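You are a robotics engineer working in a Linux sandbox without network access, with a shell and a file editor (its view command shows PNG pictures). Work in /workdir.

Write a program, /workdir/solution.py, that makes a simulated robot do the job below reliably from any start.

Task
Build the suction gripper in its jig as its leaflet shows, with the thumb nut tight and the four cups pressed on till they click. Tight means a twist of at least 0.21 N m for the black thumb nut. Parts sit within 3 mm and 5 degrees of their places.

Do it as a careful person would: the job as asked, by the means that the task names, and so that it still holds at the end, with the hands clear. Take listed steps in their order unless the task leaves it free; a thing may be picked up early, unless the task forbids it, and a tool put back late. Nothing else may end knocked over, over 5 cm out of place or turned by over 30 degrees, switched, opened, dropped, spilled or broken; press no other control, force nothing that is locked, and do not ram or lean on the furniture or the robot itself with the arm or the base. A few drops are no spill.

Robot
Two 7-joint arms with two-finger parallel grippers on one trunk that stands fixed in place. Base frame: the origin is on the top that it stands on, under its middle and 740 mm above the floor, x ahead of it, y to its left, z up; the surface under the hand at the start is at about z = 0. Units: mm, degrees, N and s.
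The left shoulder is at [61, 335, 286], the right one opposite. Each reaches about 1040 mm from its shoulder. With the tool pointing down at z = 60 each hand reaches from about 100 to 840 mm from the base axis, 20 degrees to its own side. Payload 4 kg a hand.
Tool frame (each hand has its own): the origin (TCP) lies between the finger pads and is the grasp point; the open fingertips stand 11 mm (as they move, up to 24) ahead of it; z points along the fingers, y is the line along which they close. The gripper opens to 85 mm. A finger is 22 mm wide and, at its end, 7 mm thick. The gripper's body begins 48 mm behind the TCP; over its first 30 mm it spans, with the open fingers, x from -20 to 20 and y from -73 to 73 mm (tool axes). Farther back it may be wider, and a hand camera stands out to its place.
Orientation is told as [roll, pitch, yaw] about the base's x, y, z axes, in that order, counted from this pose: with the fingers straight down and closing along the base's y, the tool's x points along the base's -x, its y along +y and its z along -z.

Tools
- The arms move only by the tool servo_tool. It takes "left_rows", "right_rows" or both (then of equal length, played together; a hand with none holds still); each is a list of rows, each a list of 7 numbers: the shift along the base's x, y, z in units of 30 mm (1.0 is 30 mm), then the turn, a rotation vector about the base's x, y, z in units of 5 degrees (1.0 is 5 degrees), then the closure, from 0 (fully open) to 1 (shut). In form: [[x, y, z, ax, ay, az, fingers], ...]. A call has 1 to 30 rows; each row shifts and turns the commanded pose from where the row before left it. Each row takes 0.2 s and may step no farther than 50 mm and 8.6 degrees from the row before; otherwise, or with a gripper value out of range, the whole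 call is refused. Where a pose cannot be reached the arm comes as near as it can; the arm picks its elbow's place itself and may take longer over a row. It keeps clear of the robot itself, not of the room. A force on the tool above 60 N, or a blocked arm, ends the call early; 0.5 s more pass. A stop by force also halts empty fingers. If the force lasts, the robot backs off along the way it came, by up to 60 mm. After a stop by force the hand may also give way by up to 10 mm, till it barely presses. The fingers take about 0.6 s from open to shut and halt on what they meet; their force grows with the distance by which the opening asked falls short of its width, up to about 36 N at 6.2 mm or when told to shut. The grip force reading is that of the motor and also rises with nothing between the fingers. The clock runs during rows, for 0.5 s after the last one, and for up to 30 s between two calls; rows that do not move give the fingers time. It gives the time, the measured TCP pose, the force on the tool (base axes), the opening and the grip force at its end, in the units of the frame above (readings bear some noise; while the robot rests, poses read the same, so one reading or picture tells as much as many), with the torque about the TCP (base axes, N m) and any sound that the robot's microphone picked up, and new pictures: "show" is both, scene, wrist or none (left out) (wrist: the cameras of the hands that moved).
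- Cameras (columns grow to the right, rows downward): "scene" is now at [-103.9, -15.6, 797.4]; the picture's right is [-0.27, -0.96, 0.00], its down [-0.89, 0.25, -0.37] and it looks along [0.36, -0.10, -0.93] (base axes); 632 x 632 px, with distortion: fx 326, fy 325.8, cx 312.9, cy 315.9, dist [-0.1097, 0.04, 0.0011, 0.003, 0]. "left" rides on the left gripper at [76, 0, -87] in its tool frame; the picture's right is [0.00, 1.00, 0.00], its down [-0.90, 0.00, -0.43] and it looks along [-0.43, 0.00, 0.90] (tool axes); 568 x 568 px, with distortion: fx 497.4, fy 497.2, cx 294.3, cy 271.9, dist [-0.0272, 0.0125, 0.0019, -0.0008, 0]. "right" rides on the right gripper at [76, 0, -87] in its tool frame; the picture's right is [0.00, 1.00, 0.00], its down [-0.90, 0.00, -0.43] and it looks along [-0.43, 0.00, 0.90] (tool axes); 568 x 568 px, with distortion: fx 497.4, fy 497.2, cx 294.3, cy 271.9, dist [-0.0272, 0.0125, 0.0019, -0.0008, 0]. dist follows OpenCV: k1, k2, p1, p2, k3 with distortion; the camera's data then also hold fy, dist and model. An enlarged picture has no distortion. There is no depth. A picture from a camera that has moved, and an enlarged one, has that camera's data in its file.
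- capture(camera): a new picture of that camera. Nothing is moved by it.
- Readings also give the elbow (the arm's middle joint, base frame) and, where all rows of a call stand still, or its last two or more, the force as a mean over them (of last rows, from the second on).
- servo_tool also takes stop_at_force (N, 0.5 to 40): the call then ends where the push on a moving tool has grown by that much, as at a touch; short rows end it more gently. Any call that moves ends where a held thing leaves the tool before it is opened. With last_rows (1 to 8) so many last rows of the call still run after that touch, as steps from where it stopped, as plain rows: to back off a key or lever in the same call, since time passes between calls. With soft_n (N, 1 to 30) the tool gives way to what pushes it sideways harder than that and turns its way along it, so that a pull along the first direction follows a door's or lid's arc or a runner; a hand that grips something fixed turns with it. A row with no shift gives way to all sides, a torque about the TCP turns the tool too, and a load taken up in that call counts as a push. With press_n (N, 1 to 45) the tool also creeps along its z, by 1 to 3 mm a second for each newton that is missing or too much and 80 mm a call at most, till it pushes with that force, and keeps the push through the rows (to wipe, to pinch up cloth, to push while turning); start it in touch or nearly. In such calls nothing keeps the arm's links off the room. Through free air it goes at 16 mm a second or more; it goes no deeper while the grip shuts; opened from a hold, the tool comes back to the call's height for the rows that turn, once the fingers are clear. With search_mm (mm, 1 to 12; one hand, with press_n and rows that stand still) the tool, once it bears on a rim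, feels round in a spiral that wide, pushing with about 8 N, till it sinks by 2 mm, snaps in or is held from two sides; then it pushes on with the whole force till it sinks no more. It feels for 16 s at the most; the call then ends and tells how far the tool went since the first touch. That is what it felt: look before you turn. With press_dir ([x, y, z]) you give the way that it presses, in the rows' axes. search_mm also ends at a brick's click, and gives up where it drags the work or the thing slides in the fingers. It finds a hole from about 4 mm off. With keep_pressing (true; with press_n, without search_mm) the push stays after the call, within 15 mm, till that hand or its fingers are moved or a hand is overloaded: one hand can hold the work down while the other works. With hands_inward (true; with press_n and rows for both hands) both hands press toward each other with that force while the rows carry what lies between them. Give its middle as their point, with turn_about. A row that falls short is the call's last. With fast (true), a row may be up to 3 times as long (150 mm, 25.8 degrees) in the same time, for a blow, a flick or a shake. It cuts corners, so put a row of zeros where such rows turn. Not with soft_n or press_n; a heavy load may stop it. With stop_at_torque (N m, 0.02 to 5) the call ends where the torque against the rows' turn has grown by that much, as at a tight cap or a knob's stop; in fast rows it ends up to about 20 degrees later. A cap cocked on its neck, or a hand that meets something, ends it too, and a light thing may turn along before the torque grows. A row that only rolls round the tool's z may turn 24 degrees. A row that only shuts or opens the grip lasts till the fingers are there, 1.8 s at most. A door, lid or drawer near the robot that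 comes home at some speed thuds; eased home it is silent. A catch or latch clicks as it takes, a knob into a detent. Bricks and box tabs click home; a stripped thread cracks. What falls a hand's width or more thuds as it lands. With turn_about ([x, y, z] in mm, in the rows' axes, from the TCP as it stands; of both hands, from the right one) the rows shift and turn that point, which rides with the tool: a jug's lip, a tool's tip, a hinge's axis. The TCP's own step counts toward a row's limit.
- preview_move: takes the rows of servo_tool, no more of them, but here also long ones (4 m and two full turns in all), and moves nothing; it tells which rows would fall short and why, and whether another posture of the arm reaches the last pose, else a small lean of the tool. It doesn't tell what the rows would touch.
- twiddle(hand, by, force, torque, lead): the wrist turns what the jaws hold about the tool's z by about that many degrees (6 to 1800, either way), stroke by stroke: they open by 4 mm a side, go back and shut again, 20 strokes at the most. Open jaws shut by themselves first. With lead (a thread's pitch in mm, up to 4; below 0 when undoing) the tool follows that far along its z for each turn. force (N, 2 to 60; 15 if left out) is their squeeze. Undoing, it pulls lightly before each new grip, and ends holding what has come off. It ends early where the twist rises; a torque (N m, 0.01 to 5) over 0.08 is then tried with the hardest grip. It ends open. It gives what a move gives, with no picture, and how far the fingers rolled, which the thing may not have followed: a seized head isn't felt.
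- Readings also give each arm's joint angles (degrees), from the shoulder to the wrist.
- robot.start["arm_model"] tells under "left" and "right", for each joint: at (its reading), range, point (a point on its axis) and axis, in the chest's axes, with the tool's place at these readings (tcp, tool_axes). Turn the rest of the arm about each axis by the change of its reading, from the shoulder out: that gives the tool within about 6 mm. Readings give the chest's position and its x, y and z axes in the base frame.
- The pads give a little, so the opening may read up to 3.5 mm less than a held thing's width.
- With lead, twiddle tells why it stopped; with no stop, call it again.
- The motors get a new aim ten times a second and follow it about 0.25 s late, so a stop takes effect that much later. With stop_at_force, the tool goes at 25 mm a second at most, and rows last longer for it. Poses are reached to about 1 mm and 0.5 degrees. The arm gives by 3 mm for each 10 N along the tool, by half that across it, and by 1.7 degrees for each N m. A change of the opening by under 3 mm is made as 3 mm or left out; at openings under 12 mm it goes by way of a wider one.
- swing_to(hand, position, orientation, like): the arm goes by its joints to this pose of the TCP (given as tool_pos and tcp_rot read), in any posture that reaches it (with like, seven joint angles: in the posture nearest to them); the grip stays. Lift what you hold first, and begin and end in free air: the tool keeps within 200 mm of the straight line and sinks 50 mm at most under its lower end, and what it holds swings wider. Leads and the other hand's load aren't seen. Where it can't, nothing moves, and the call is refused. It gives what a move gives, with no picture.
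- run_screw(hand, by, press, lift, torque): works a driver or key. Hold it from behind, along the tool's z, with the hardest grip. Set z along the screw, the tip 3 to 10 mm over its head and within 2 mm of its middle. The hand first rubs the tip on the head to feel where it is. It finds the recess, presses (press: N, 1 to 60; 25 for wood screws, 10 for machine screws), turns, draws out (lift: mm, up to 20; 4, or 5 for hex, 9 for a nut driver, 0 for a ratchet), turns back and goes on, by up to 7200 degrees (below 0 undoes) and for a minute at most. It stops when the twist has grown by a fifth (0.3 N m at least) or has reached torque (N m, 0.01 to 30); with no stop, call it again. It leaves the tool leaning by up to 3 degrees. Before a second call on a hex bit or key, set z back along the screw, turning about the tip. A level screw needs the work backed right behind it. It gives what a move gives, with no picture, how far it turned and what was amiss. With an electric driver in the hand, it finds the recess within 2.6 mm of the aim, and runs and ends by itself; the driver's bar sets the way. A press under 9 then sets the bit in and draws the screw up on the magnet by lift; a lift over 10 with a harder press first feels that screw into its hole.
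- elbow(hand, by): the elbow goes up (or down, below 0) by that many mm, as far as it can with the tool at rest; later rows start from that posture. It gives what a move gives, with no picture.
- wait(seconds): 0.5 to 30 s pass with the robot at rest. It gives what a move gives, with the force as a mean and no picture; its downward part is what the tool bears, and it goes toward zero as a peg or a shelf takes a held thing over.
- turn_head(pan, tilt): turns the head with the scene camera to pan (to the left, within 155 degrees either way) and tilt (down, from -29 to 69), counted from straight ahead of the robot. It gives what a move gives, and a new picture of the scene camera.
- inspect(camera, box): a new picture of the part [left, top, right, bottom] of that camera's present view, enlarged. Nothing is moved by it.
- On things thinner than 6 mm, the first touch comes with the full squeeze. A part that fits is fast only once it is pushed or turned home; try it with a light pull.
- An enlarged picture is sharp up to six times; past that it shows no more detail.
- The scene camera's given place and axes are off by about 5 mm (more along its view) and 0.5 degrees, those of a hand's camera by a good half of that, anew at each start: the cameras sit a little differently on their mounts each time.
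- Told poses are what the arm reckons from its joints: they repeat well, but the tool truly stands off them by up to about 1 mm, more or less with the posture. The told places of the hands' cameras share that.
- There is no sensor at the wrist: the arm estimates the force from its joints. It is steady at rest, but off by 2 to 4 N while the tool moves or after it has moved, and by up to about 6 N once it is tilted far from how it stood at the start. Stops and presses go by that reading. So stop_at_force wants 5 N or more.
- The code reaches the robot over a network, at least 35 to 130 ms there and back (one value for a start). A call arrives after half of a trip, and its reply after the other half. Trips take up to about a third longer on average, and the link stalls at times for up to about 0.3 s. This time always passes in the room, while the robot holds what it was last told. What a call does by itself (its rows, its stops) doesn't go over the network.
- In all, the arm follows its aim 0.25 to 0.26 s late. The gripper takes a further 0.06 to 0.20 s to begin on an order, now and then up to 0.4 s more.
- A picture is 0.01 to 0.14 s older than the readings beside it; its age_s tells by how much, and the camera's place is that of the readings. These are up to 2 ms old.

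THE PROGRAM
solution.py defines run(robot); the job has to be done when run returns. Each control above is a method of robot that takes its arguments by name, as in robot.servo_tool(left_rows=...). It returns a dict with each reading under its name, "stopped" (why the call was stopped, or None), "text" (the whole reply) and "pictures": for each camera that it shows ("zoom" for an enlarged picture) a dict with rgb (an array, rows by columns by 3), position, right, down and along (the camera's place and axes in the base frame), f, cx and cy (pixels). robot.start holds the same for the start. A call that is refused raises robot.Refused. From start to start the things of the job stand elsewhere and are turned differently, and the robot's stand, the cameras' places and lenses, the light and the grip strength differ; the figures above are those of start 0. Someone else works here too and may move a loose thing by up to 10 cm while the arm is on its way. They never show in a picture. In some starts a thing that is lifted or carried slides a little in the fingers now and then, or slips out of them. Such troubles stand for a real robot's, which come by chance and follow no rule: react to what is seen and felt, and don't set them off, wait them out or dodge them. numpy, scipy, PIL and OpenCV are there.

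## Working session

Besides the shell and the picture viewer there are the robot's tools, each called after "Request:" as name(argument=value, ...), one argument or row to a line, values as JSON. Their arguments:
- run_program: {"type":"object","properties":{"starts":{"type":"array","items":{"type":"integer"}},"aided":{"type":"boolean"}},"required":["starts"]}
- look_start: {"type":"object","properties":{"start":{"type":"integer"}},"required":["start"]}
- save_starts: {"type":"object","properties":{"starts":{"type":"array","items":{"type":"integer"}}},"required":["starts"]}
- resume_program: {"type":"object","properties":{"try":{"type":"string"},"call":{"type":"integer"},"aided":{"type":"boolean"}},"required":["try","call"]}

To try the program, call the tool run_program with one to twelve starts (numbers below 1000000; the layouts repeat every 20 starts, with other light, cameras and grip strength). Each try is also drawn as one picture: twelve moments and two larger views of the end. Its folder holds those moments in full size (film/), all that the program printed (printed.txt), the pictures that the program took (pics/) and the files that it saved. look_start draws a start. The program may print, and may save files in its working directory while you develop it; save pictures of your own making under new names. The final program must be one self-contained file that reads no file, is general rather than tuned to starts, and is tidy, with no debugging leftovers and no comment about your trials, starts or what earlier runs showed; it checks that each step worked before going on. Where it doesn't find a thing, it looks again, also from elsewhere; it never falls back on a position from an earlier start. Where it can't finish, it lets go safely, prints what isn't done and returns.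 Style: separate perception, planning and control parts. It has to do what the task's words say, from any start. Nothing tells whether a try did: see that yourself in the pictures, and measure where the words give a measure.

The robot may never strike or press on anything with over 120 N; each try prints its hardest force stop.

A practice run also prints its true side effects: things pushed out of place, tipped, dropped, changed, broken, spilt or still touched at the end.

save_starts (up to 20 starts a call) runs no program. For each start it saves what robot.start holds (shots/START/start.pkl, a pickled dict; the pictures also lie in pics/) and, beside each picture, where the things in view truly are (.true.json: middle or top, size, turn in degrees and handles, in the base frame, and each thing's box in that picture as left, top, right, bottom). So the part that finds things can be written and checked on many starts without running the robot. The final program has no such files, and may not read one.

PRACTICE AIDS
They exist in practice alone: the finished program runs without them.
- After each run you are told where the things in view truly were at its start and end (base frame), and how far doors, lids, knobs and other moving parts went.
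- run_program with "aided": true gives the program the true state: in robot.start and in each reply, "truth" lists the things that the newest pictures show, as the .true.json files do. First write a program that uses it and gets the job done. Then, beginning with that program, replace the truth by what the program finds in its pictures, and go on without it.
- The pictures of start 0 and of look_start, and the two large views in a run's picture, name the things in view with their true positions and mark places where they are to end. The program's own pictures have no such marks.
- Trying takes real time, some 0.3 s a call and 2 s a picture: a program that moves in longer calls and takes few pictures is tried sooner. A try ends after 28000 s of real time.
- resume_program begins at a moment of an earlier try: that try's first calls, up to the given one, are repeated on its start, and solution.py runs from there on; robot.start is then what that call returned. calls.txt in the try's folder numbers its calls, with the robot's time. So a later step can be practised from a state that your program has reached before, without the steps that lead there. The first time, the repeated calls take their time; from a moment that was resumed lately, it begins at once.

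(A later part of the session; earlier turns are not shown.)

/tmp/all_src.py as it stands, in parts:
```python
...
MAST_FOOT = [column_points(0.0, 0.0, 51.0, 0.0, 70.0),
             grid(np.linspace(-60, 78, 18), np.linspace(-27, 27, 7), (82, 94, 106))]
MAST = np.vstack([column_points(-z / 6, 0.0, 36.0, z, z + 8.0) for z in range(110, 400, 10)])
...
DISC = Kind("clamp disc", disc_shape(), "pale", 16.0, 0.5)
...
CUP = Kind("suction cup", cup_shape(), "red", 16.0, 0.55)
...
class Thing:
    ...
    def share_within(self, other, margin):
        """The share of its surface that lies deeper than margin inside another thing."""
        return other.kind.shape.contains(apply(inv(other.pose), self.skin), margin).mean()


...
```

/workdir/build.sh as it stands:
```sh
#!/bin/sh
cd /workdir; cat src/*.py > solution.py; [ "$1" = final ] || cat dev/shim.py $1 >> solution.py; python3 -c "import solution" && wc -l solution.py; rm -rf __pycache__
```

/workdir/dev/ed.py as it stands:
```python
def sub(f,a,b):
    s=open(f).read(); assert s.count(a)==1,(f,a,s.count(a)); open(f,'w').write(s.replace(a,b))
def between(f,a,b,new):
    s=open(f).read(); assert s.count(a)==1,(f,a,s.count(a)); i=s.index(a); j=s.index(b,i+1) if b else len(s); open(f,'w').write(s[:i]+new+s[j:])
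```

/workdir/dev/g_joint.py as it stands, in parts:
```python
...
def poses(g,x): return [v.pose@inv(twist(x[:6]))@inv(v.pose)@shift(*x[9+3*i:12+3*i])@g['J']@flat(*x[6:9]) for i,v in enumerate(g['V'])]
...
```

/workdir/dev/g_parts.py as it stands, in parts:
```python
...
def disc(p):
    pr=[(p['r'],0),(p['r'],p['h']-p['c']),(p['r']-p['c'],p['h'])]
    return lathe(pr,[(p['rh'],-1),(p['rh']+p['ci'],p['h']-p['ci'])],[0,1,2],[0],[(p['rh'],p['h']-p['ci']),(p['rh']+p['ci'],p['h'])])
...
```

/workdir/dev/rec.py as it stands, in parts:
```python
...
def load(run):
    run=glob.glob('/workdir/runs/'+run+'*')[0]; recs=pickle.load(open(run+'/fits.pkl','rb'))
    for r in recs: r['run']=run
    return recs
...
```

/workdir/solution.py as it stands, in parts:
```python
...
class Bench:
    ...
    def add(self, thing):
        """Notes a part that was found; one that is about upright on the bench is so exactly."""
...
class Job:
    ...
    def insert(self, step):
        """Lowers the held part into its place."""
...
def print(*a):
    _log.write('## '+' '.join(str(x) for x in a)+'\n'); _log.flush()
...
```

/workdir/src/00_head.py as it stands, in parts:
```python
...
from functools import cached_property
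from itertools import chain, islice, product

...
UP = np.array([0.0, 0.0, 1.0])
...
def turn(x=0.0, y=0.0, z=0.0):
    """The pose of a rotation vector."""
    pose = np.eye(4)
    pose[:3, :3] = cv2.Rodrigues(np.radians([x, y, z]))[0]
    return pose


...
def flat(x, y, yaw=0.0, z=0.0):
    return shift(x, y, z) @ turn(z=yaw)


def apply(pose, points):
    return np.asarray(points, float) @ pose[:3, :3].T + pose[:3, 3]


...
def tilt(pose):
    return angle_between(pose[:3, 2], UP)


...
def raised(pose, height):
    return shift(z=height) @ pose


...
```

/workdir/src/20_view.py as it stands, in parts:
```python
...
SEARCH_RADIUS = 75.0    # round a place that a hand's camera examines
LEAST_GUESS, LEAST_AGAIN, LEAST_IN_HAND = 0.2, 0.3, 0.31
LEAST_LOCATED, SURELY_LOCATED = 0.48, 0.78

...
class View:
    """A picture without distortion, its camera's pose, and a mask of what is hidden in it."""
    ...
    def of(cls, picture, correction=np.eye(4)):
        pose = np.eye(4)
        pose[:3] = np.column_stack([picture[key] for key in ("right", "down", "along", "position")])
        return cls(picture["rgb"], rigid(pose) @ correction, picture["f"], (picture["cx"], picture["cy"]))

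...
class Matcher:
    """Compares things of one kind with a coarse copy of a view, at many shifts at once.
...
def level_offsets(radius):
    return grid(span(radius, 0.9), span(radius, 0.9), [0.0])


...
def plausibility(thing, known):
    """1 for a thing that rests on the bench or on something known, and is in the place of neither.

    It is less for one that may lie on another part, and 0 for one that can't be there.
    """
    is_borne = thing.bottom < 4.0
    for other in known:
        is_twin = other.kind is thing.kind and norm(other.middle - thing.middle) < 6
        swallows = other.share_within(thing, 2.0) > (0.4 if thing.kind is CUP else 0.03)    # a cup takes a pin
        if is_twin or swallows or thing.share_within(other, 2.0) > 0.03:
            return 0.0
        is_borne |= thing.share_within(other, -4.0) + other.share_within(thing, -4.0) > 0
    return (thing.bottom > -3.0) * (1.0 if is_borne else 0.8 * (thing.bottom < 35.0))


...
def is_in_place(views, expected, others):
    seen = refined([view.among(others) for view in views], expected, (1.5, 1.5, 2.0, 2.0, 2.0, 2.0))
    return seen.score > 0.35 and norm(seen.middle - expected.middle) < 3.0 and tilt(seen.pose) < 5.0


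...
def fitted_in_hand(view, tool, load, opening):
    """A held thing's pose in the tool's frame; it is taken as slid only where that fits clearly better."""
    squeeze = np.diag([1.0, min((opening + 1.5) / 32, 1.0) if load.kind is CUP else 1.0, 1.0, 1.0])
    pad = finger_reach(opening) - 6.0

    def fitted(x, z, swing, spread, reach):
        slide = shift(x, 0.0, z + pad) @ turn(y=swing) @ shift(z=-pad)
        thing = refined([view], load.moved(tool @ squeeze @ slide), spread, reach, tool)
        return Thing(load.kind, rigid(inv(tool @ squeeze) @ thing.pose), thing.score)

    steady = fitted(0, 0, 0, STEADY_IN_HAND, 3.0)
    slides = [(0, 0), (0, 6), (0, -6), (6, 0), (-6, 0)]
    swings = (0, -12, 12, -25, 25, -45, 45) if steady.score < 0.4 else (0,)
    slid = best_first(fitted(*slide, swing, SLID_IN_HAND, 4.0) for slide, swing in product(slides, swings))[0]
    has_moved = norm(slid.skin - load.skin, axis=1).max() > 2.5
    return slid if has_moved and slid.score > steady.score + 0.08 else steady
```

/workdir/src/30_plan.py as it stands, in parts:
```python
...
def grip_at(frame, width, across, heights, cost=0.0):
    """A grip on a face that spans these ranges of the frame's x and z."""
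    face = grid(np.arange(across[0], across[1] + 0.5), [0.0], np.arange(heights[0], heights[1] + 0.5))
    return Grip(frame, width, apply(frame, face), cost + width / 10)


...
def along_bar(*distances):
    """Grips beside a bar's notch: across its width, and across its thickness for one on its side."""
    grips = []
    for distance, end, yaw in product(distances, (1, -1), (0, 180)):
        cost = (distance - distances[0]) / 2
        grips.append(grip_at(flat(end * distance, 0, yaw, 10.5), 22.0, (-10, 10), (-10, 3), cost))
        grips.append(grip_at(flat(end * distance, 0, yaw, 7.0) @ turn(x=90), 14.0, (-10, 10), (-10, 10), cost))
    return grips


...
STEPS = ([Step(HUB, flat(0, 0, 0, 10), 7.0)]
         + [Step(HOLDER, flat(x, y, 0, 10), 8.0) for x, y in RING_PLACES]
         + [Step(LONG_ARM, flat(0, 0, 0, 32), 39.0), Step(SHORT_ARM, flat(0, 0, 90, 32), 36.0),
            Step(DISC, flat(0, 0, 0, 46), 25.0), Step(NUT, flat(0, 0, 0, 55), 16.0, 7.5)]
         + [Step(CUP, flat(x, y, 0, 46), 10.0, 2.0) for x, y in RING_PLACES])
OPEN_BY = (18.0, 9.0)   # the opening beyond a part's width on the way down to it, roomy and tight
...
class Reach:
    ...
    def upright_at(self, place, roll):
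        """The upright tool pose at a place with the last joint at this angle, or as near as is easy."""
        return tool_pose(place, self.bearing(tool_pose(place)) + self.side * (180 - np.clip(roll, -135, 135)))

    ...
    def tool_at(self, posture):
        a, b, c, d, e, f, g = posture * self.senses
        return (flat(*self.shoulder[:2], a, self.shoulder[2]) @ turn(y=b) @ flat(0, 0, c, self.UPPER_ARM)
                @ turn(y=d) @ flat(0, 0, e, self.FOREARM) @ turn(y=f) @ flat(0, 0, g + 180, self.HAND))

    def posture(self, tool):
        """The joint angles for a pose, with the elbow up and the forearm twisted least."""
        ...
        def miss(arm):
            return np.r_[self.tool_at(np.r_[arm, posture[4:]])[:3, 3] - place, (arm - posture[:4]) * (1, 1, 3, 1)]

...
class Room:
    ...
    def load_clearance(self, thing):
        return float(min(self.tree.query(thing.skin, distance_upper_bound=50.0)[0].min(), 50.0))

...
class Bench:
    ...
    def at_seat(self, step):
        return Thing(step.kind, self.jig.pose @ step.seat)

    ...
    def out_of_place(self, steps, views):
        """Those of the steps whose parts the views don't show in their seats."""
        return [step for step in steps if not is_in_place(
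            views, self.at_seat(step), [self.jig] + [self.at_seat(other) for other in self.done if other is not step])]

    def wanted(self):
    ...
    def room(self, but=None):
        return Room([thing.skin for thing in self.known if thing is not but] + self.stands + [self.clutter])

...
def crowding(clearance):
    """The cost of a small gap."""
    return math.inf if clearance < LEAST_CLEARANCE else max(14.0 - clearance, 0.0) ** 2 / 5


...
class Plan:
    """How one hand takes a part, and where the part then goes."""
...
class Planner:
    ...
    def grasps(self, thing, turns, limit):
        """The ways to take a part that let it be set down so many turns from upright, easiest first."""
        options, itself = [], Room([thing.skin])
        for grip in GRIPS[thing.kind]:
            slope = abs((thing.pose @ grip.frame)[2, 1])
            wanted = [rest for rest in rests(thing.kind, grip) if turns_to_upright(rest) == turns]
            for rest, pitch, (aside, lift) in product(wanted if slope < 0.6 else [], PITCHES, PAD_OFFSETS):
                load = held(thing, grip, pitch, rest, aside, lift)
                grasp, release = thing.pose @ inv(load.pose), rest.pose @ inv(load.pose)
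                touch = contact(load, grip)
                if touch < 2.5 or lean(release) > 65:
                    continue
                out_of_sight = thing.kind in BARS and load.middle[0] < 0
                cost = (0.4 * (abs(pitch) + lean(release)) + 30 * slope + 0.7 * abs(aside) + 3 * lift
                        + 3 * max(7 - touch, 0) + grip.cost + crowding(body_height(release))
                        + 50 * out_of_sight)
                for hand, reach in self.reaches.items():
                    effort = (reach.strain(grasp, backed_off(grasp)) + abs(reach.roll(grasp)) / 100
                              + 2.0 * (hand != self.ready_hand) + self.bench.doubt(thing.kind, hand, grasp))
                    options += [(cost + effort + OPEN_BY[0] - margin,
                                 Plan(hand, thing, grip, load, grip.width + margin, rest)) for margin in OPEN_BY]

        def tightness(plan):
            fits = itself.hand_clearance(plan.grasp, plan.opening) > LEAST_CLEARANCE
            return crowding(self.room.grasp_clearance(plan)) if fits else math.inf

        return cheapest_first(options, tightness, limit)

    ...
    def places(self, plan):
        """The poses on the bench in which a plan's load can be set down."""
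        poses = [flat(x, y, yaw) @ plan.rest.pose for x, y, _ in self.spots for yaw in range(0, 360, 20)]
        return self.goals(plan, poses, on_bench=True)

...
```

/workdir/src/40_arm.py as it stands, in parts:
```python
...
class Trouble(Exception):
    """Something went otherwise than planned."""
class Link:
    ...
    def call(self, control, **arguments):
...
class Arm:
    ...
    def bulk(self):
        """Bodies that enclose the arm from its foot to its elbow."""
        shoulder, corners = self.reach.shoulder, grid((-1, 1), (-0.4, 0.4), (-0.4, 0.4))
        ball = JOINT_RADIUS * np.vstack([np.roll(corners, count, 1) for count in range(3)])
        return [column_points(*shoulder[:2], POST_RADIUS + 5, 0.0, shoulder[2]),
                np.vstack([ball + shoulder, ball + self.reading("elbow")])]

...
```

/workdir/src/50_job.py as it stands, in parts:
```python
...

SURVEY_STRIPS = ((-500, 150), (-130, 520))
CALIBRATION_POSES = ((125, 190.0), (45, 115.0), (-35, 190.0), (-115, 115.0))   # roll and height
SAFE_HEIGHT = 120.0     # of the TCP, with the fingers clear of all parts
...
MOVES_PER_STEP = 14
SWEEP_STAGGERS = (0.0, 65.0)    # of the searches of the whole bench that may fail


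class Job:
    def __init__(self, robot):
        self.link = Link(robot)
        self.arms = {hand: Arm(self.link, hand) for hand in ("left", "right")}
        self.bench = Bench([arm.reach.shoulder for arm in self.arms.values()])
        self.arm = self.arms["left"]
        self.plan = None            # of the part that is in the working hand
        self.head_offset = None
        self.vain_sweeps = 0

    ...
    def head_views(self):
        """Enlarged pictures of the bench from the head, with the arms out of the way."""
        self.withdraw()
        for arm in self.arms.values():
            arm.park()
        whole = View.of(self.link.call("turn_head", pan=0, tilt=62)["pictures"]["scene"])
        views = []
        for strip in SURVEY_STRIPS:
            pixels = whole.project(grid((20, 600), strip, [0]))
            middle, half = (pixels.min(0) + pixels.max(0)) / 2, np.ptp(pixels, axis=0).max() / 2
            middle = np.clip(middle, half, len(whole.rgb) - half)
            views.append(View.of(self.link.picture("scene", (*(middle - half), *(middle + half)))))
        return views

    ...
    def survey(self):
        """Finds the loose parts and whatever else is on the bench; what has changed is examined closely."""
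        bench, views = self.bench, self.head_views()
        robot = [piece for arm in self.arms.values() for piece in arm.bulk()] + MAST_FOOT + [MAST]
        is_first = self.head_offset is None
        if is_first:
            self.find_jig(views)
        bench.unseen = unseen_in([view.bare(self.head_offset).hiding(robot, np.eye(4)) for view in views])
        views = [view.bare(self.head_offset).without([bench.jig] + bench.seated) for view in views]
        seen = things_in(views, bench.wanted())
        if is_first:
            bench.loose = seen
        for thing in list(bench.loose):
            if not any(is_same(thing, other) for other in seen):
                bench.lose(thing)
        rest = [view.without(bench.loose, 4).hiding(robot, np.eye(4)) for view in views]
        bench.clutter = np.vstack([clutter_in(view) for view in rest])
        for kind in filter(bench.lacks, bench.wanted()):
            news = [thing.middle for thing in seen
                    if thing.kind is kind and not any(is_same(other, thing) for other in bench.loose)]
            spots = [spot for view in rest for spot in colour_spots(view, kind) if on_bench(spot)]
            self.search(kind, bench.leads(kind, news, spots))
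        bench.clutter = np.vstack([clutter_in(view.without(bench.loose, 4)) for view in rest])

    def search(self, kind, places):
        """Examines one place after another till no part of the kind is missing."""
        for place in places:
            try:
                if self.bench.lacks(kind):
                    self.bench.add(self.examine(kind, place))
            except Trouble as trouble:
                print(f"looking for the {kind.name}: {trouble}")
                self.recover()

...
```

View /tmp/a.png

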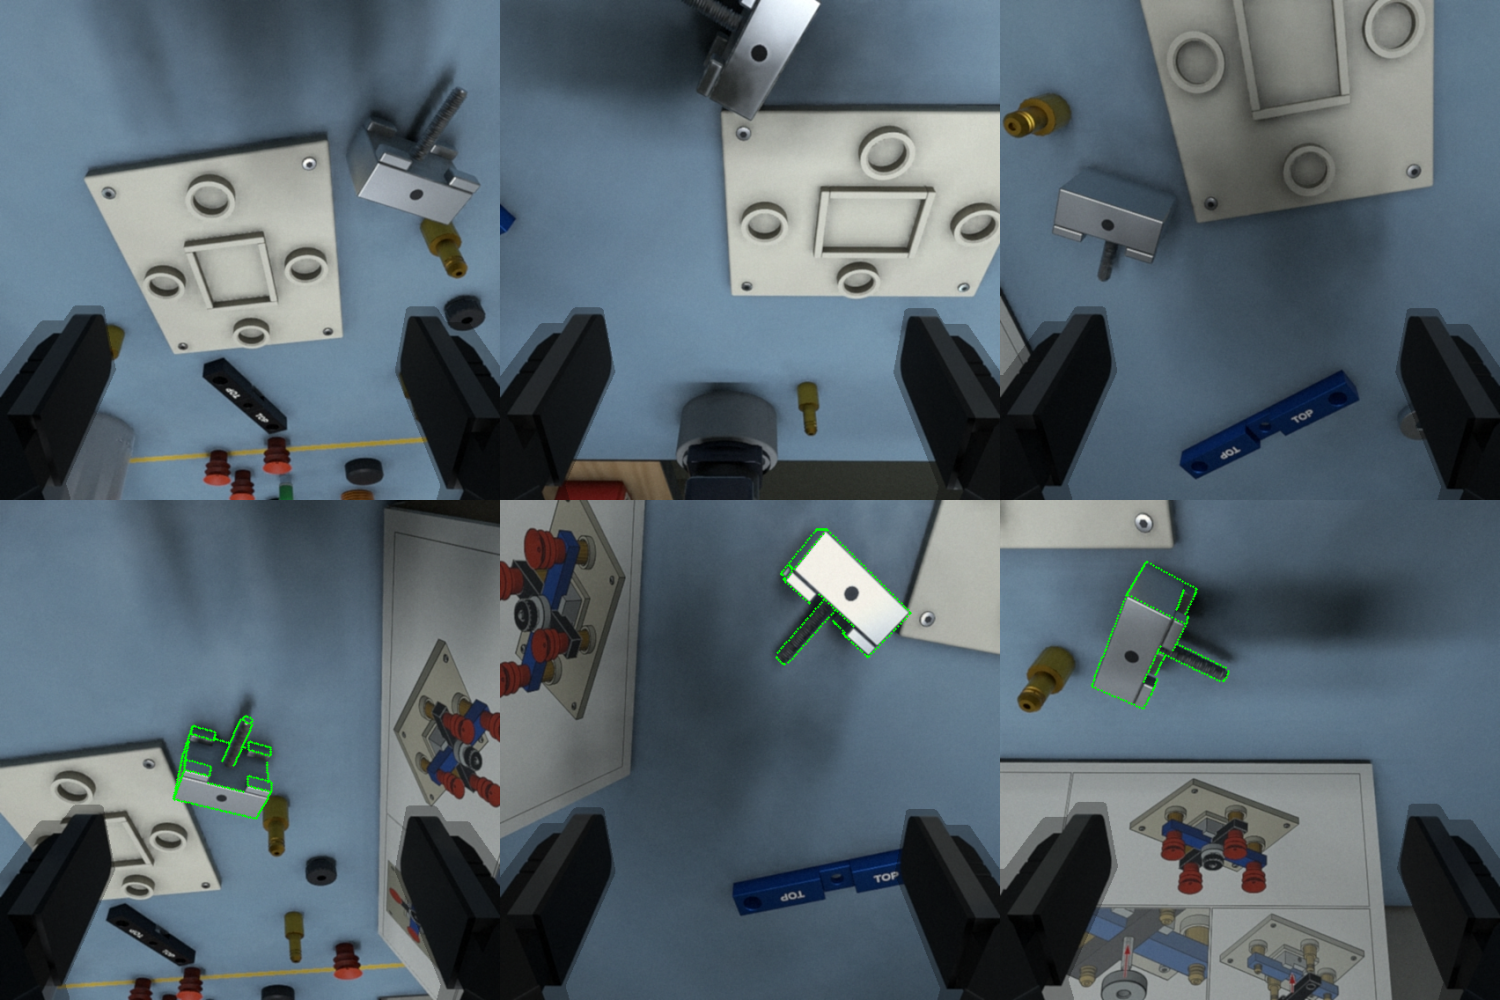

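```bash
cd /workdir && python3 - <<'E'
import sys; sys.path.insert(0,'dev')
from ed import *
sub('src/20_view.py',"LEAST_GUESS, LEAST_AGAIN, LEAST_IN_HAND = 0.2, 0.3, 0.31\n","LEAST_GUESS, LEAST_AGAIN = 0.2, 0.3\nLEAST_IN_HAND, LEAST_SLID = 0.31, 0.39\n")
sub('src/20_view.py',"slid.score > steady.score + 0.08 else steady","slid.score > max(steady.score + 0.08, LEAST_SLID) else steady")
E
./build.sh final; python3 - <<'E'
import ast,re,collections
s=open('/workdir/solution.py').read(); t=ast.parse(s)
words=collections.Counter(re.findall(r'[A-Za-z_]\w*',s))
defs=set()
for n in ast.walk(t):
    if isinstance(n,(ast.FunctionDef,ast.ClassDef)): defs.add(n.name)
    if isinstance(n,ast.Name) and isinstance(n.ctx,ast.Store): defs.add(n.id)
    if isinstance(n,ast.Attribute) and isinstance(n.ctx,ast.Store): defs.add(n.attr)
    if isinstance(n,ast.alias): defs.add(n.asname or n.name)
    if isinstance(n,ast.arg): defs.add(n.arg)
print('once:',[d for d in defs if words[d]==1])
# unused locals / args
for f in ast.walk(t):
    if isinstance(f,ast.FunctionDef):
        st={n.id for n in ast.walk(f) if isinstance(n,ast.Name) and isinstance(n.ctx,ast.Store)}|{a.arg for a in f.args.args}
        ld={n.id for n in ast.walk(f) if isinstance(n,ast.Name) and isinstance(n.ctx,ast.Load)}
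        u=st-ld-{'_','self','cls'}
        if u: print('unused',f.name,u)
L=s.split('\n'); print(collections.Counter(min(len(l)//5*5,130) for l in L if len(l)>100))
for i,l in enumerate(L,1):
    if len(l)>110: print(i,len(l),l.strip()[:140])
E
```

```text
2198 solution.py
once: []
Counter({105: 46, 100: 40, 110: 18, 115: 7})
688 111 matchers, offsets = [Matcher(view, kind, apply(poses[0], kind.shape.middle), known)], level_offsets(radius)
717 116 leans = [(0, angle) for angle in (0, 22, 45, 68, 90, 112, 135, 158, 180) if angle < 100 or kind is not DISC]
753 111 swallows = other.share_within(thing, 2.0) > (0.4 if thing.kind is CUP else 0.03)    # a cup takes a pin
962 111 grips.append(grip_at(flat(end * distance, 0, yaw, 7.0) @ turn(x=90), 14.0, (-10, 10), (-10, 10), cost))
1052 113 return self.upright_at((300.0, np.clip(y, self.shoulder[1] - 580, self.shoulder[1] + 580), height), roll)
1062 113 elbow = math.acos(min(max((x * x + y * y + z * z - upper ** 2 - fore ** 2) / (2 * upper * fore), -1), 1))
1063 115 lift = math.atan2(math.hypot(x, y), z) - math.atan2(fore * math.sin(elbow), upper + fore * math.cos(elbow))
1115 112 place = start[:3, 3] + done * (goal[:3, 3] - start[:3, 3]) + bow * math.sin(math.pi * done) * UP
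1126 114 return np.r_[self.tool_at(np.r_[arm, posture[4:]])[:3, 3] - place, (arm - posture[:4]) * (1, 1, 3, 1)]
1211 119 views, self.at_seat(step), [self.jig] + [self.at_seat(other) for other in self.done if other is not step])]
1258 116 if thing.kind is step.kind and tilt(thing.pose) < 10 and norm(miss[:2]) < 3 and miss[2] < step.rest + 3:
1283 115 changes = [inv(grasp) @ tool for other, its_hand, tool in self.failed if (other, its_hand) == (kind, hand)]
1284 111 return sum(18.0 if norm(change[:3, 3]) < 25 and np.trace(change) > 3.85 else 3.0 for change in changes)
1379 111 """The same part, with a pose whose y axis is level if it is round, and right side up if it is the disc."""
1487 113 Plan(hand, thing, grip, load, grip.width + margin, rest)) for margin in OPEN_BY]
1509 115 return crowding(gap / 1.5 - 2.0) + crowding(self.room.load_clearance(Thing(load.kind, pose)) / 3 - 1.0)
1540 117 return any(next(self.places(plan), None) is not None for plan in islice(self.grasps(thing, turns, limit), 3))
1942 113 """Looks at the parts in the jig, if in doubt from more sides; those that aren't seated count as lost."""
2090 113 """With the open hand over a part in its place: tightens it if it is the nut, and looks at the result."""
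```

```bash
cd /workdir && cat > dev/e9.py <<'E'
import sys; sys.path.insert(0,'dev')
from ed import *
V,P,J,H,A='src/20_view.py','src/30_plan.py','src/50_job.py','src/00_head.py','src/40_arm.py'
sub(V,"""    matchers, offsets = [Matcher(view, kind, apply(poses[0], kind.shape.middle), known)], level_offsets(radius)
""","""    matchers = [Matcher(view, kind, apply(poses[0], kind.shape.middle), known)]
    offsets = level_offsets(radius)
""")
sub(V,"""        leans = [(0, angle) for angle in (0, 22, 45, 68, 90, 112, 135, 158, 180) if angle < 100 or kind is not DISC]
""","""        angles = (0, 22, 45, 68, 90) + (() if kind is DISC else (112, 135, 158, 180))
        leans = [(0, angle) for angle in angles]
""")
sub(V,"""    is_borne = thing.bottom < 4.0
""","""    is_borne = thing.bottom < 4.0
    most_inside = 0.4 if thing.kind is CUP else 0.03    # a cup takes a holder's pin
""")
sub(V,"""        swallows = other.share_within(thing, 2.0) > (0.4 if thing.kind is CUP else 0.03)    # a cup takes a pin
        if is_twin or swallows or thing.share_within(other, 2.0) > 0.03:
""","""        if is_twin or other.share_within(thing, 2.0) > most_inside or thing.share_within(other, 2.0) > 0.03:
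""")
sub(P,"""        grips.append(grip_at(flat(end * distance, 0, yaw, 10.5), 22.0, (-10, 10), (-10, 3), cost))
        grips.append(grip_at(flat(end * distance, 0, yaw, 7.0) @ turn(x=90), 14.0, (-10, 10), (-10, 10), cost))
""","""        place = flat(end * distance, 0, yaw)
        grips.append(grip_at(raised(place, 10.5), 22.0, (-10, 10), (-10, 3), cost))
        grips.append(grip_at(raised(place, 7.0) @ turn(x=90), 14.0, (-10, 10), (-10, 10), cost))
""")
sub(P,"""        return self.upright_at((300.0, np.clip(y, self.shoulder[1] - 580, self.shoulder[1] + 580), height), roll)
""","""        in_reach = np.clip(y, self.shoulder[1] - 580, self.shoulder[1] + 580)
        return self.upright_at((300.0, in_reach, height), roll)
""")
sub(P,"""        elbow = math.acos(min(max((x * x + y * y + z * z - upper ** 2 - fore ** 2) / (2 * upper * fore), -1), 1))
        lift = math.atan2(math.hypot(x, y), z) - math.atan2(fore * math.sin(elbow), upper + fore * math.cos(elbow))
""","""        cosine = (x * x + y * y + z * z - upper ** 2 - fore ** 2) / (2 * upper * fore)
        elbow = math.acos(min(max(cosine, -1), 1))
        lift = (math.atan2(math.hypot(x, y), z)
                - math.atan2(fore * math.sin(elbow), upper + fore * math.cos(elbow)))
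""")
sub(P,"""                place = start[:3, 3] + done * (goal[:3, 3] - start[:3, 3]) + bow * math.sin(math.pi * done) * UP
""","""                place = start[:3, 3] + done * (goal - start)[:3, 3] + bow * math.sin(math.pi * done) * UP
""")
sub(P,"""            return np.r_[self.tool_at(np.r_[arm, posture[4:]])[:3, 3] - place, (arm - posture[:4]) * (1, 1, 3, 1)]
""","""            tool = self.tool_at(np.r_[arm, posture[4:]])
            return np.r_[tool[:3, 3] - place, (arm - posture[:4]) * (1, 1, 3, 1)]
""")
sub(P,"""        return [step for step in steps if not is_in_place(
            views, self.at_seat(step), [self.jig] + [self.at_seat(other) for other in self.done if other is not step])]
""","""        def all_but(step):
            return [self.jig] + [self.at_seat(other) for other in self.done if other is not step]

        return [step for step in steps if not is_in_place(views, self.at_seat(step), all_but(step))]
""")
sub(P,"""            if thing.kind is step.kind and tilt(thing.pose) < 10 and norm(miss[:2]) < 3 and miss[2] < step.rest + 3:
""","""            is_there = norm(miss[:2]) < 3 and miss[2] < step.rest + 3
            if thing.kind is step.kind and is_there and tilt(thing.pose) < 10:
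""")
sub(P,"""        changes = [inv(grasp) @ tool for other, its_hand, tool in self.failed if (other, its_hand) == (kind, hand)]
        return sum(18.0 if norm(change[:3, 3]) < 25 and np.trace(change) > 3.85 else 3.0 for change in changes)
""","""        changes = [inv(grasp) @ tool for *who, tool in self.failed if who == [kind, hand]]
        alike = [norm(change[:3, 3]) < 25 and np.trace(change) > 3.85 for change in changes]
        return 3.0 * len(changes) + 15.0 * sum(alike)
""")
sub(P,'''"""The same part, with a pose whose y axis is level if it is round, and right side up if it is the disc."""''',
 '''"""The same part, with its y axis level if it is round, and right side up if it is the disc."""''')
sub(P,"""                    options += [(cost + effort + OPEN_BY[0] - margin,
                                 Plan(hand, thing, grip, load, grip.width + margin, rest)) for margin in OPEN_BY]
""","""                    for margin in OPEN_BY:
                        plan = Plan(hand, thing, grip, load, grip.width + margin, rest)
                        options.append((cost + effort + OPEN_BY[0] - margin, plan))
""")
sub(P,"""            return crowding(gap / 1.5 - 2.0) + crowding(self.room.load_clearance(Thing(load.kind, pose)) / 3 - 1.0)
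""","""            load_gap = self.room.load_clearance(Thing(load.kind, pose))
            return crowding(gap / 1.5 - 2.0) + crowding(load_gap / 3 - 1.0)
""")
sub(P,"""        return any(next(self.places(plan), None) is not None for plan in islice(self.grasps(thing, turns, limit), 3))
""","""        plans = islice(self.grasps(thing, turns, limit), 3)
        return any(next(self.places(plan), None) is not None for plan in plans)
""")
sub(J,'''"""Looks at the parts in the jig, if in doubt from more sides; those that aren't seated count as lost."""''',
 '''"""Looks at the parts in the jig, if in doubt from more sides; those not seated count as lost."""''')
sub(J,'''"""With the open hand over a part in its place: tightens it if it is the nut, and looks at the result."""''',
 '''"""With the open hand over a part in its place: tightens it if it is the nut, and checks it."""''')
# another head pose while the jig isn't found
sub(H,"from itertools import chain, islice, product","from itertools import chain, cycle, islice, product")
sub(J,"SURVEY_STRIPS = ((-500, 150), (-130, 520))\n","HEAD_POSES = ((0, 62), (12, 66), (-12, 58))     # pan and tilt; the next is tried while the jig isn't found\nSURVEY_STRIPS = ((-500, 150), (-130, 520))\n")
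sub(J,"""        self.head_offset = None
        self.vain""","""        self.head_poses = cycle(HEAD_POSES)
        self.head_pose, self.head_offset = None, None
        self.vain""")
sub(J,"""        whole = View.of(self.link.call("turn_head", pan=0, tilt=62)["pictures"]["scene"])
""","""        pan, nod = self.head_pose
        whole = View.of(self.link.call("turn_head", pan=pan, tilt=nod)["pictures"]["scene"])
""")
sub(J,"""        bench, views = self.bench, self.head_views()
        robot = [piece for arm in self.arms.values() for piece in arm.bulk()] + MAST_FOOT + [MAST]
        is_first = self.head_offset is None
        if is_first:
""","""        is_first = self.head_offset is None
        if is_first:
            self.head_pose = next(self.head_poses)
        bench, views = self.bench, self.head_views()
        robot = [piece for arm in self.arms.values() for piece in arm.bulk()] + MAST_FOOT + [MAST]
        if is_first:
""")
sub(J,"""SWEEP_STAGGERS = (0.0, 65.0)    # of the searches of the whole bench that may fail
""","""SWEEP_STAGGERS = (0.0, 65.0)    # of the searches of the whole bench that may fail
MISHAPS = (Trouble, ValueError, cv2.error)      # the last two where nothing can be fitted to a picture
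""")
sub(J,"""            except Trouble as trouble:
                print(f"{step.kind.name}: {trouble}")""","""            except MISHAPS as trouble:
                print(f"{step.kind.name}: {trouble}")""")
sub(J,"""            except Trouble as trouble:
                print(f"withdrawing: {trouble}")""","""            except MISHAPS as trouble:
                print(f"withdrawing: {trouble}")""")
E
cp -r src /tmp/src_before_e9 && python3 dev/e9.py && ./build.sh && awk 'length>110' src/*.py | wc -l
cat > dev/xhead.py <<'E'


# the jig is not seen at the first tries; stops after the survey
_fj0=Job.find_jig; _k=[0]
def _fj(self,views):
    _k[0]+=1
    if _k[0]<=1+(self.link.robot.start['right_tool_pos'][0]>374): raise Trouble('test: no jig')
    print('HEAD',self.head_pose); _fj0(self,views)
Job.find_jig=_fj
def _adv(self,step): self.bench.done=list(STEPS)
Job.advance=_adv
E
./build.sh dev/xhead.py
```

```text
2331 solution.py
0
2342 solution.py
```

Request:
run_program(
  starts=[0,14,5],
  aided=true,
)

```text
start 0: the program ran to its end; ended at 86 s after 43 calls; force stops 0; side effects: none; picture: runs/040_start0/film.png
truly, at the start (base frame, mm): gripper hub middle [468.0, -164.0, 31.0], turned -107.0 degrees; brass cup holder middle [256.0, 26.0, 23.0], turned -175.0 degrees; brass cup holder middle [354.0, -268.0, 23.0], turned -106.0 degrees; brass cup holder middle [489.0, -51.0, 23.0], turned -120.0 degrees; brass cup holder middle [288.0, -235.0, 23.0], turned 142.0 degrees; long blue arm middle [395.0, 146.0, 7.0], turned -51.0 degrees; short black arm middle [452.0, 29.0, 7.0], turned 169.0 degrees; clamp disc middle [248.0, 118.0, 5.0], turned -147.0 degrees; black thumb nut middle [236.0, -346.0, 7.0], turned 35.0 degrees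; red suction cup middle [209.0, -77.0, 15.0], turned -112.0 degrees; red suction cup middle [436.0, -251.0, 15.0], turned 61.0 degrees; red suction cup middle [372.0, -410.0, 15.0], turned 11.0 degrees; red suction cup middle [184.0, -181.0, 15.0], turned 141.0 degrees; gripper leaflet middle [634.0, -100.0, 133.0], turned -90.0 degrees; black top cover middle [405.0, -470.0, 9.0], turned -180.0 degrees; green light insert middle [305.0, -490.0, 16.0], turned -180.0 degrees
truly, at the end (base frame, mm): gripper hub middle [468.0, -164.0, 31.0], turned -107.0 degrees; brass cup holder middle [256.0, 26.0, 23.0], turned -175.0 degrees; brass cup holder middle [354.0, -268.0, 23.0], turned -106.0 degrees; brass cup holder middle [489.0, -51.0, 23.0], turned -120.0 degrees; brass cup holder middle [288.0, -235.0, 23.0], turned 142.0 degrees; long blue arm middle [395.0, 146.0, 7.0], turned -51.0 degrees; short black arm middle [452.0, 29.0, 7.0], turned 169.0 degrees; clamp disc middle [248.0, 118.0, 5.0], turned -147.0 degrees; black thumb nut middle [236.0, -346.0, 7.0], turned 35.0 degrees; red suction cup middle [209.0, -77.0, 15.0], turned -112.0 degrees; red suction cup middle [436.0, -251.0, 15.0], turned 61.0 degrees; red suction cup middle [372.0, -410.0, 15.0], turned 11.0 degrees; red suction cup middle [184.0, -181.0, 15.0], turned 141.0 degrees; orange lens middle [395.0, -570.0, 26.0], turned -180.0 degrees; black terminal base middle [285.0, -580.0, 21.0], turned -180.0 degrees; green light insert middle [305.0, -490.0, 16.0], turned -180.0 degrees

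start 14: the program ran to its end; ended at 92 s after 44 calls; force stops 0; side effects: none; picture: runs/040_start14/film.png
truly, at the start (base frame, mm): gripper hub middle [407.0, 38.0, 31.0], turned -4.0 degrees; brass cup holder middle [401.0, -267.0, 23.0], turned -178.0 degrees; brass cup holder middle [152.0, -163.0, 23.0], turned 88.0 degrees; brass cup holder middle [57.0, -78.0, 23.0], turned 64.0 degrees; brass cup holder middle [408.0, -89.0, 23.0], turned 127.0 degrees; long blue arm middle [329.0, 173.0, 7.0], turned 25.0 degrees; short black arm middle [246.0, -277.0, 7.0], turned -71.0 degrees; clamp disc middle [206.0, 189.0, 5.0], turned -100.0 degrees; black thumb nut middle [436.0, -178.0, 7.0], turned 126.0 degrees; red suction cup middle [450.0, -348.0, 15.0], turned -122.0 degrees; red suction cup middle [185.0, -408.0, 15.0], turned 129.0 degrees; red suction cup middle [258.0, -385.0, 15.0], turned 94.0 degrees; stack light leaflet middle [583.0, -720.0, 133.0], turned -90.0 degrees; red light insert middle [395.0, -660.0, 16.0], turned 180.0 degrees; orange lens middle [345.0, -570.0, 26.0], turned 180.0 degrees; gripper leaflet middle [584.0, -100.0, 133.0], turned -90.0 degrees
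truly, at the end (base frame, mm): gripper hub middle [407.0, 38.0, 31.0], turned -4.0 degrees; brass cup holder middle [401.0, -267.0, 23.0], turned -178.0 degrees; brass cup holder middle [152.0, -163.0, 23.0], turned 88.0 degrees; brass cup holder middle [57.0, -78.0, 23.0], turned 64.0 degrees; brass cup holder middle [408.0, -89.0, 23.0], turned 127.0 degrees; long blue arm middle [329.0, 173.0, 7.0], turned 25.0 degrees; short black arm middle [246.0, -277.0, 7.0], turned -71.0 degrees; clamp disc middle [206.0, 189.0, 5.0], turned -100.0 degrees; black thumb nut middle [436.0, -178.0, 7.0], turned 126.0 degrees; red suction cup middle [450.0, -348.0, 15.0], turned -122.0 degrees; red suction cup middle [185.0, -408.0, 15.0], turned 129.0 degrees; red suction cup middle [203.0, -468.0, 15.0], turned -159.0 degrees; red suction cup middle [258.0, -385.0, 15.0], turned 94.0 degrees; orange lens middle [345.0, -570.0, 26.0], turned 180.0 degrees; black terminal base middle [235.0, -580.0, 21.0], turned 180.0 degrees; red light insert middle [395.0, -660.0, 16.0], turned 180.0 degrees

start 5: the program ran to its end; ended at 86 s after 43 calls; force stops 0; side effects: none; picture: runs/040_start5/film.png
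truly, at the start (base frame, mm): gripper hub middle [179.0, 22.0, 31.0], turned -46.0 degrees; brass cup holder middle [291.0, -145.0, 23.0], turned 87.0 degrees; brass cup holder middle [473.0, -110.0, 23.0], turned 54.0 degrees; brass cup holder middle [426.0, -60.0, 23.0], turned -133.0 degrees; brass cup holder middle [490.0, -170.0, 23.0], turned -5.0 degrees; long blue arm middle [375.0, 327.0, 7.0], turned 0.0 degrees; short black arm middle [370.0, 217.0, 7.0], turned 4.0 degrees; clamp disc middle [131.0, 151.0, 5.0], turned -175.0 degrees; black thumb nut middle [403.0, -178.0, 7.0], turned -78.0 degrees; red suction cup middle [303.0, -231.0, 15.0], turned 146.0 degrees; red suction cup middle [483.0, 13.0, 15.0], turned -157.0 degrees; red suction cup middle [120.0, -141.0, 15.0], turned -112.0 degrees; red suction cup middle [186.0, -104.0, 15.0], turned 70.0 degrees; gripper leaflet middle [634.0, 50.0, 133.0], turned -90.0 degrees; black top cover middle [405.0, -320.0, 9.0], turned 180.0 degrees; orange lens middle [395.0, -420.0, 26.0], turned 180.0 degrees
truly, at the end (base frame, mm): gripper hub middle [179.0, 22.0, 31.0], turned -46.0 degrees; brass cup holder middle [291.0, -145.0, 23.0], turned 87.0 degrees; brass cup holder middle [473.0, -110.0, 23.0], turned 54.0 degrees; brass cup holder middle [426.0, -60.0, 23.0], turned -133.0 degrees; brass cup holder middle [490.0, -170.0, 23.0], turned -5.0 degrees; long blue arm middle [375.0, 327.0, 7.0], turned 0.0 degrees; short black arm middle [370.0, 217.0, 7.0], turned 4.0 degrees; clamp disc middle [131.0, 151.0, 5.0], turned -175.0 degrees; black thumb nut middle [403.0, -178.0, 7.0], turned -78.0 degrees; red suction cup middle [303.0, -231.0, 15.0], turned 146.0 degrees; red suction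 cup middle [483.0, 13.0, 15.0], turned -157.0 degrees; red suction cup middle [120.0, -141.0, 15.0], turned -112.0 degrees; red suction cup middle [186.0, -104.0, 15.0], turned 70.0 degrees; red light insert middle [445.0, -510.0, 16.0], turned 180.0 degrees; orange lens middle [395.0, -420.0, 26.0], turned 180.0 degrees; black terminal base middle [285.0, -430.0, 21.0], turned 180.0 degrees
```

```bash
cd /workdir && grep -hE '^## (HEAD|SURVEY|CAL|hub|Trace)' runs/040*/log.txt | cut -c1-420
```

```text
## hub: test: no jig
## hub: test: no jig
## HEAD (-12, 58)
## CAL [-0.5, -0.6, 3.0] [0.13, -0.04, -0.01] [319.8, -100.0] 90.04 0.83
## CAL [0.9, -2.9, -3.6] [0.02, 0.17, 0.05] [320.6, -100.5] 89.69 0.83
## SURVEY [(' cup', 209, -77, 0.87), (' cup', 185, -182, 0.87), (' cup', 436, -250, 0.79), (' cup', 372, -408, 0.76), ('lder', 257, 25, 0.69), ('lder', 290, -236, 0.67), ('lder', 488, -51, 0.65), ('lder', 355, -267, 0.65), (' arm', 395, 145, 0.75), (' arm', 451, 29, 0.77), (' nut', 237, -346, 0.85), ('hub', 467, -164, 0.55), ('disc', 249, 118, 0.85)] 
## hub: test: no jig
## hub: test: no jig
## HEAD (-12, 58)
## CAL [1.3, -2.2, -3.6] [-0.35, -0.25, -0.13] [270.1, -100.8] 89.76 0.76
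## CAL [1.4, -3.8, -1.1] [0.09, 0.08, 0.01] [269.7, -100.4] 90.07 0.81
## SURVEY [(' cup', 180, -406, 0.81), (' cup', 254, -385, 0.8), (' cup', 446, -350, 0.79), ('lder', 57, -75, 0.75), ('lder', 151, -162, 0.74), ('lder', 398, -269, 0.67), ('lder', 408, -90, 0.67), (' arm', 333, 172, 0.77), (' arm', 243, -276, 0.73), (' nut', 434, -180, 0.87), ('hub', 408, 36, 0.62), ('disc', 210, 190, 0.83)] MISSING
## hub: test: no jig
## hub: test: no jig
## HEAD (-12, 58)
## CAL [2.3, 3.2, -0.8] [-0.17, 0.14, 0.05] [320.0, 49.9] 89.97 0.82
## CAL [1.2, -1.8, 3.3] [0.03, 0.24, 0.1] [319.7, 50.2] 89.86 0.76
## SURVEY [(' cup', 121, -140, 0.9), (' cup', 186, -103, 0.89), (' cup', 303, -230, 0.81), (' cup', 482, 13, 0.8), ('lder', 292, -145, 0.68), ('lder', 425, -60, 0.66), ('lder', 472, -109, 0.65), ('lder', 490, -169, 0.64), (' arm', 374, 326, 0.75), (' arm', 370, 217, 0.77), (' nut', 403, -177, 0.87), ('hub', 179, 22, 0.69), ('disc', 131, 151, 0.9)] 
```

```bash
cd /workdir && ./build.sh final && cp solution.py /tmp/solution_final_a.py && md5sum solution.py && tail -5 solution.py
```

```text
2218 solution.py
a9621699b3f462ccc502d66233f593a8  solution.py
                print(f"withdrawing: {trouble}")


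def run(robot):
    Job(robot).run()
```

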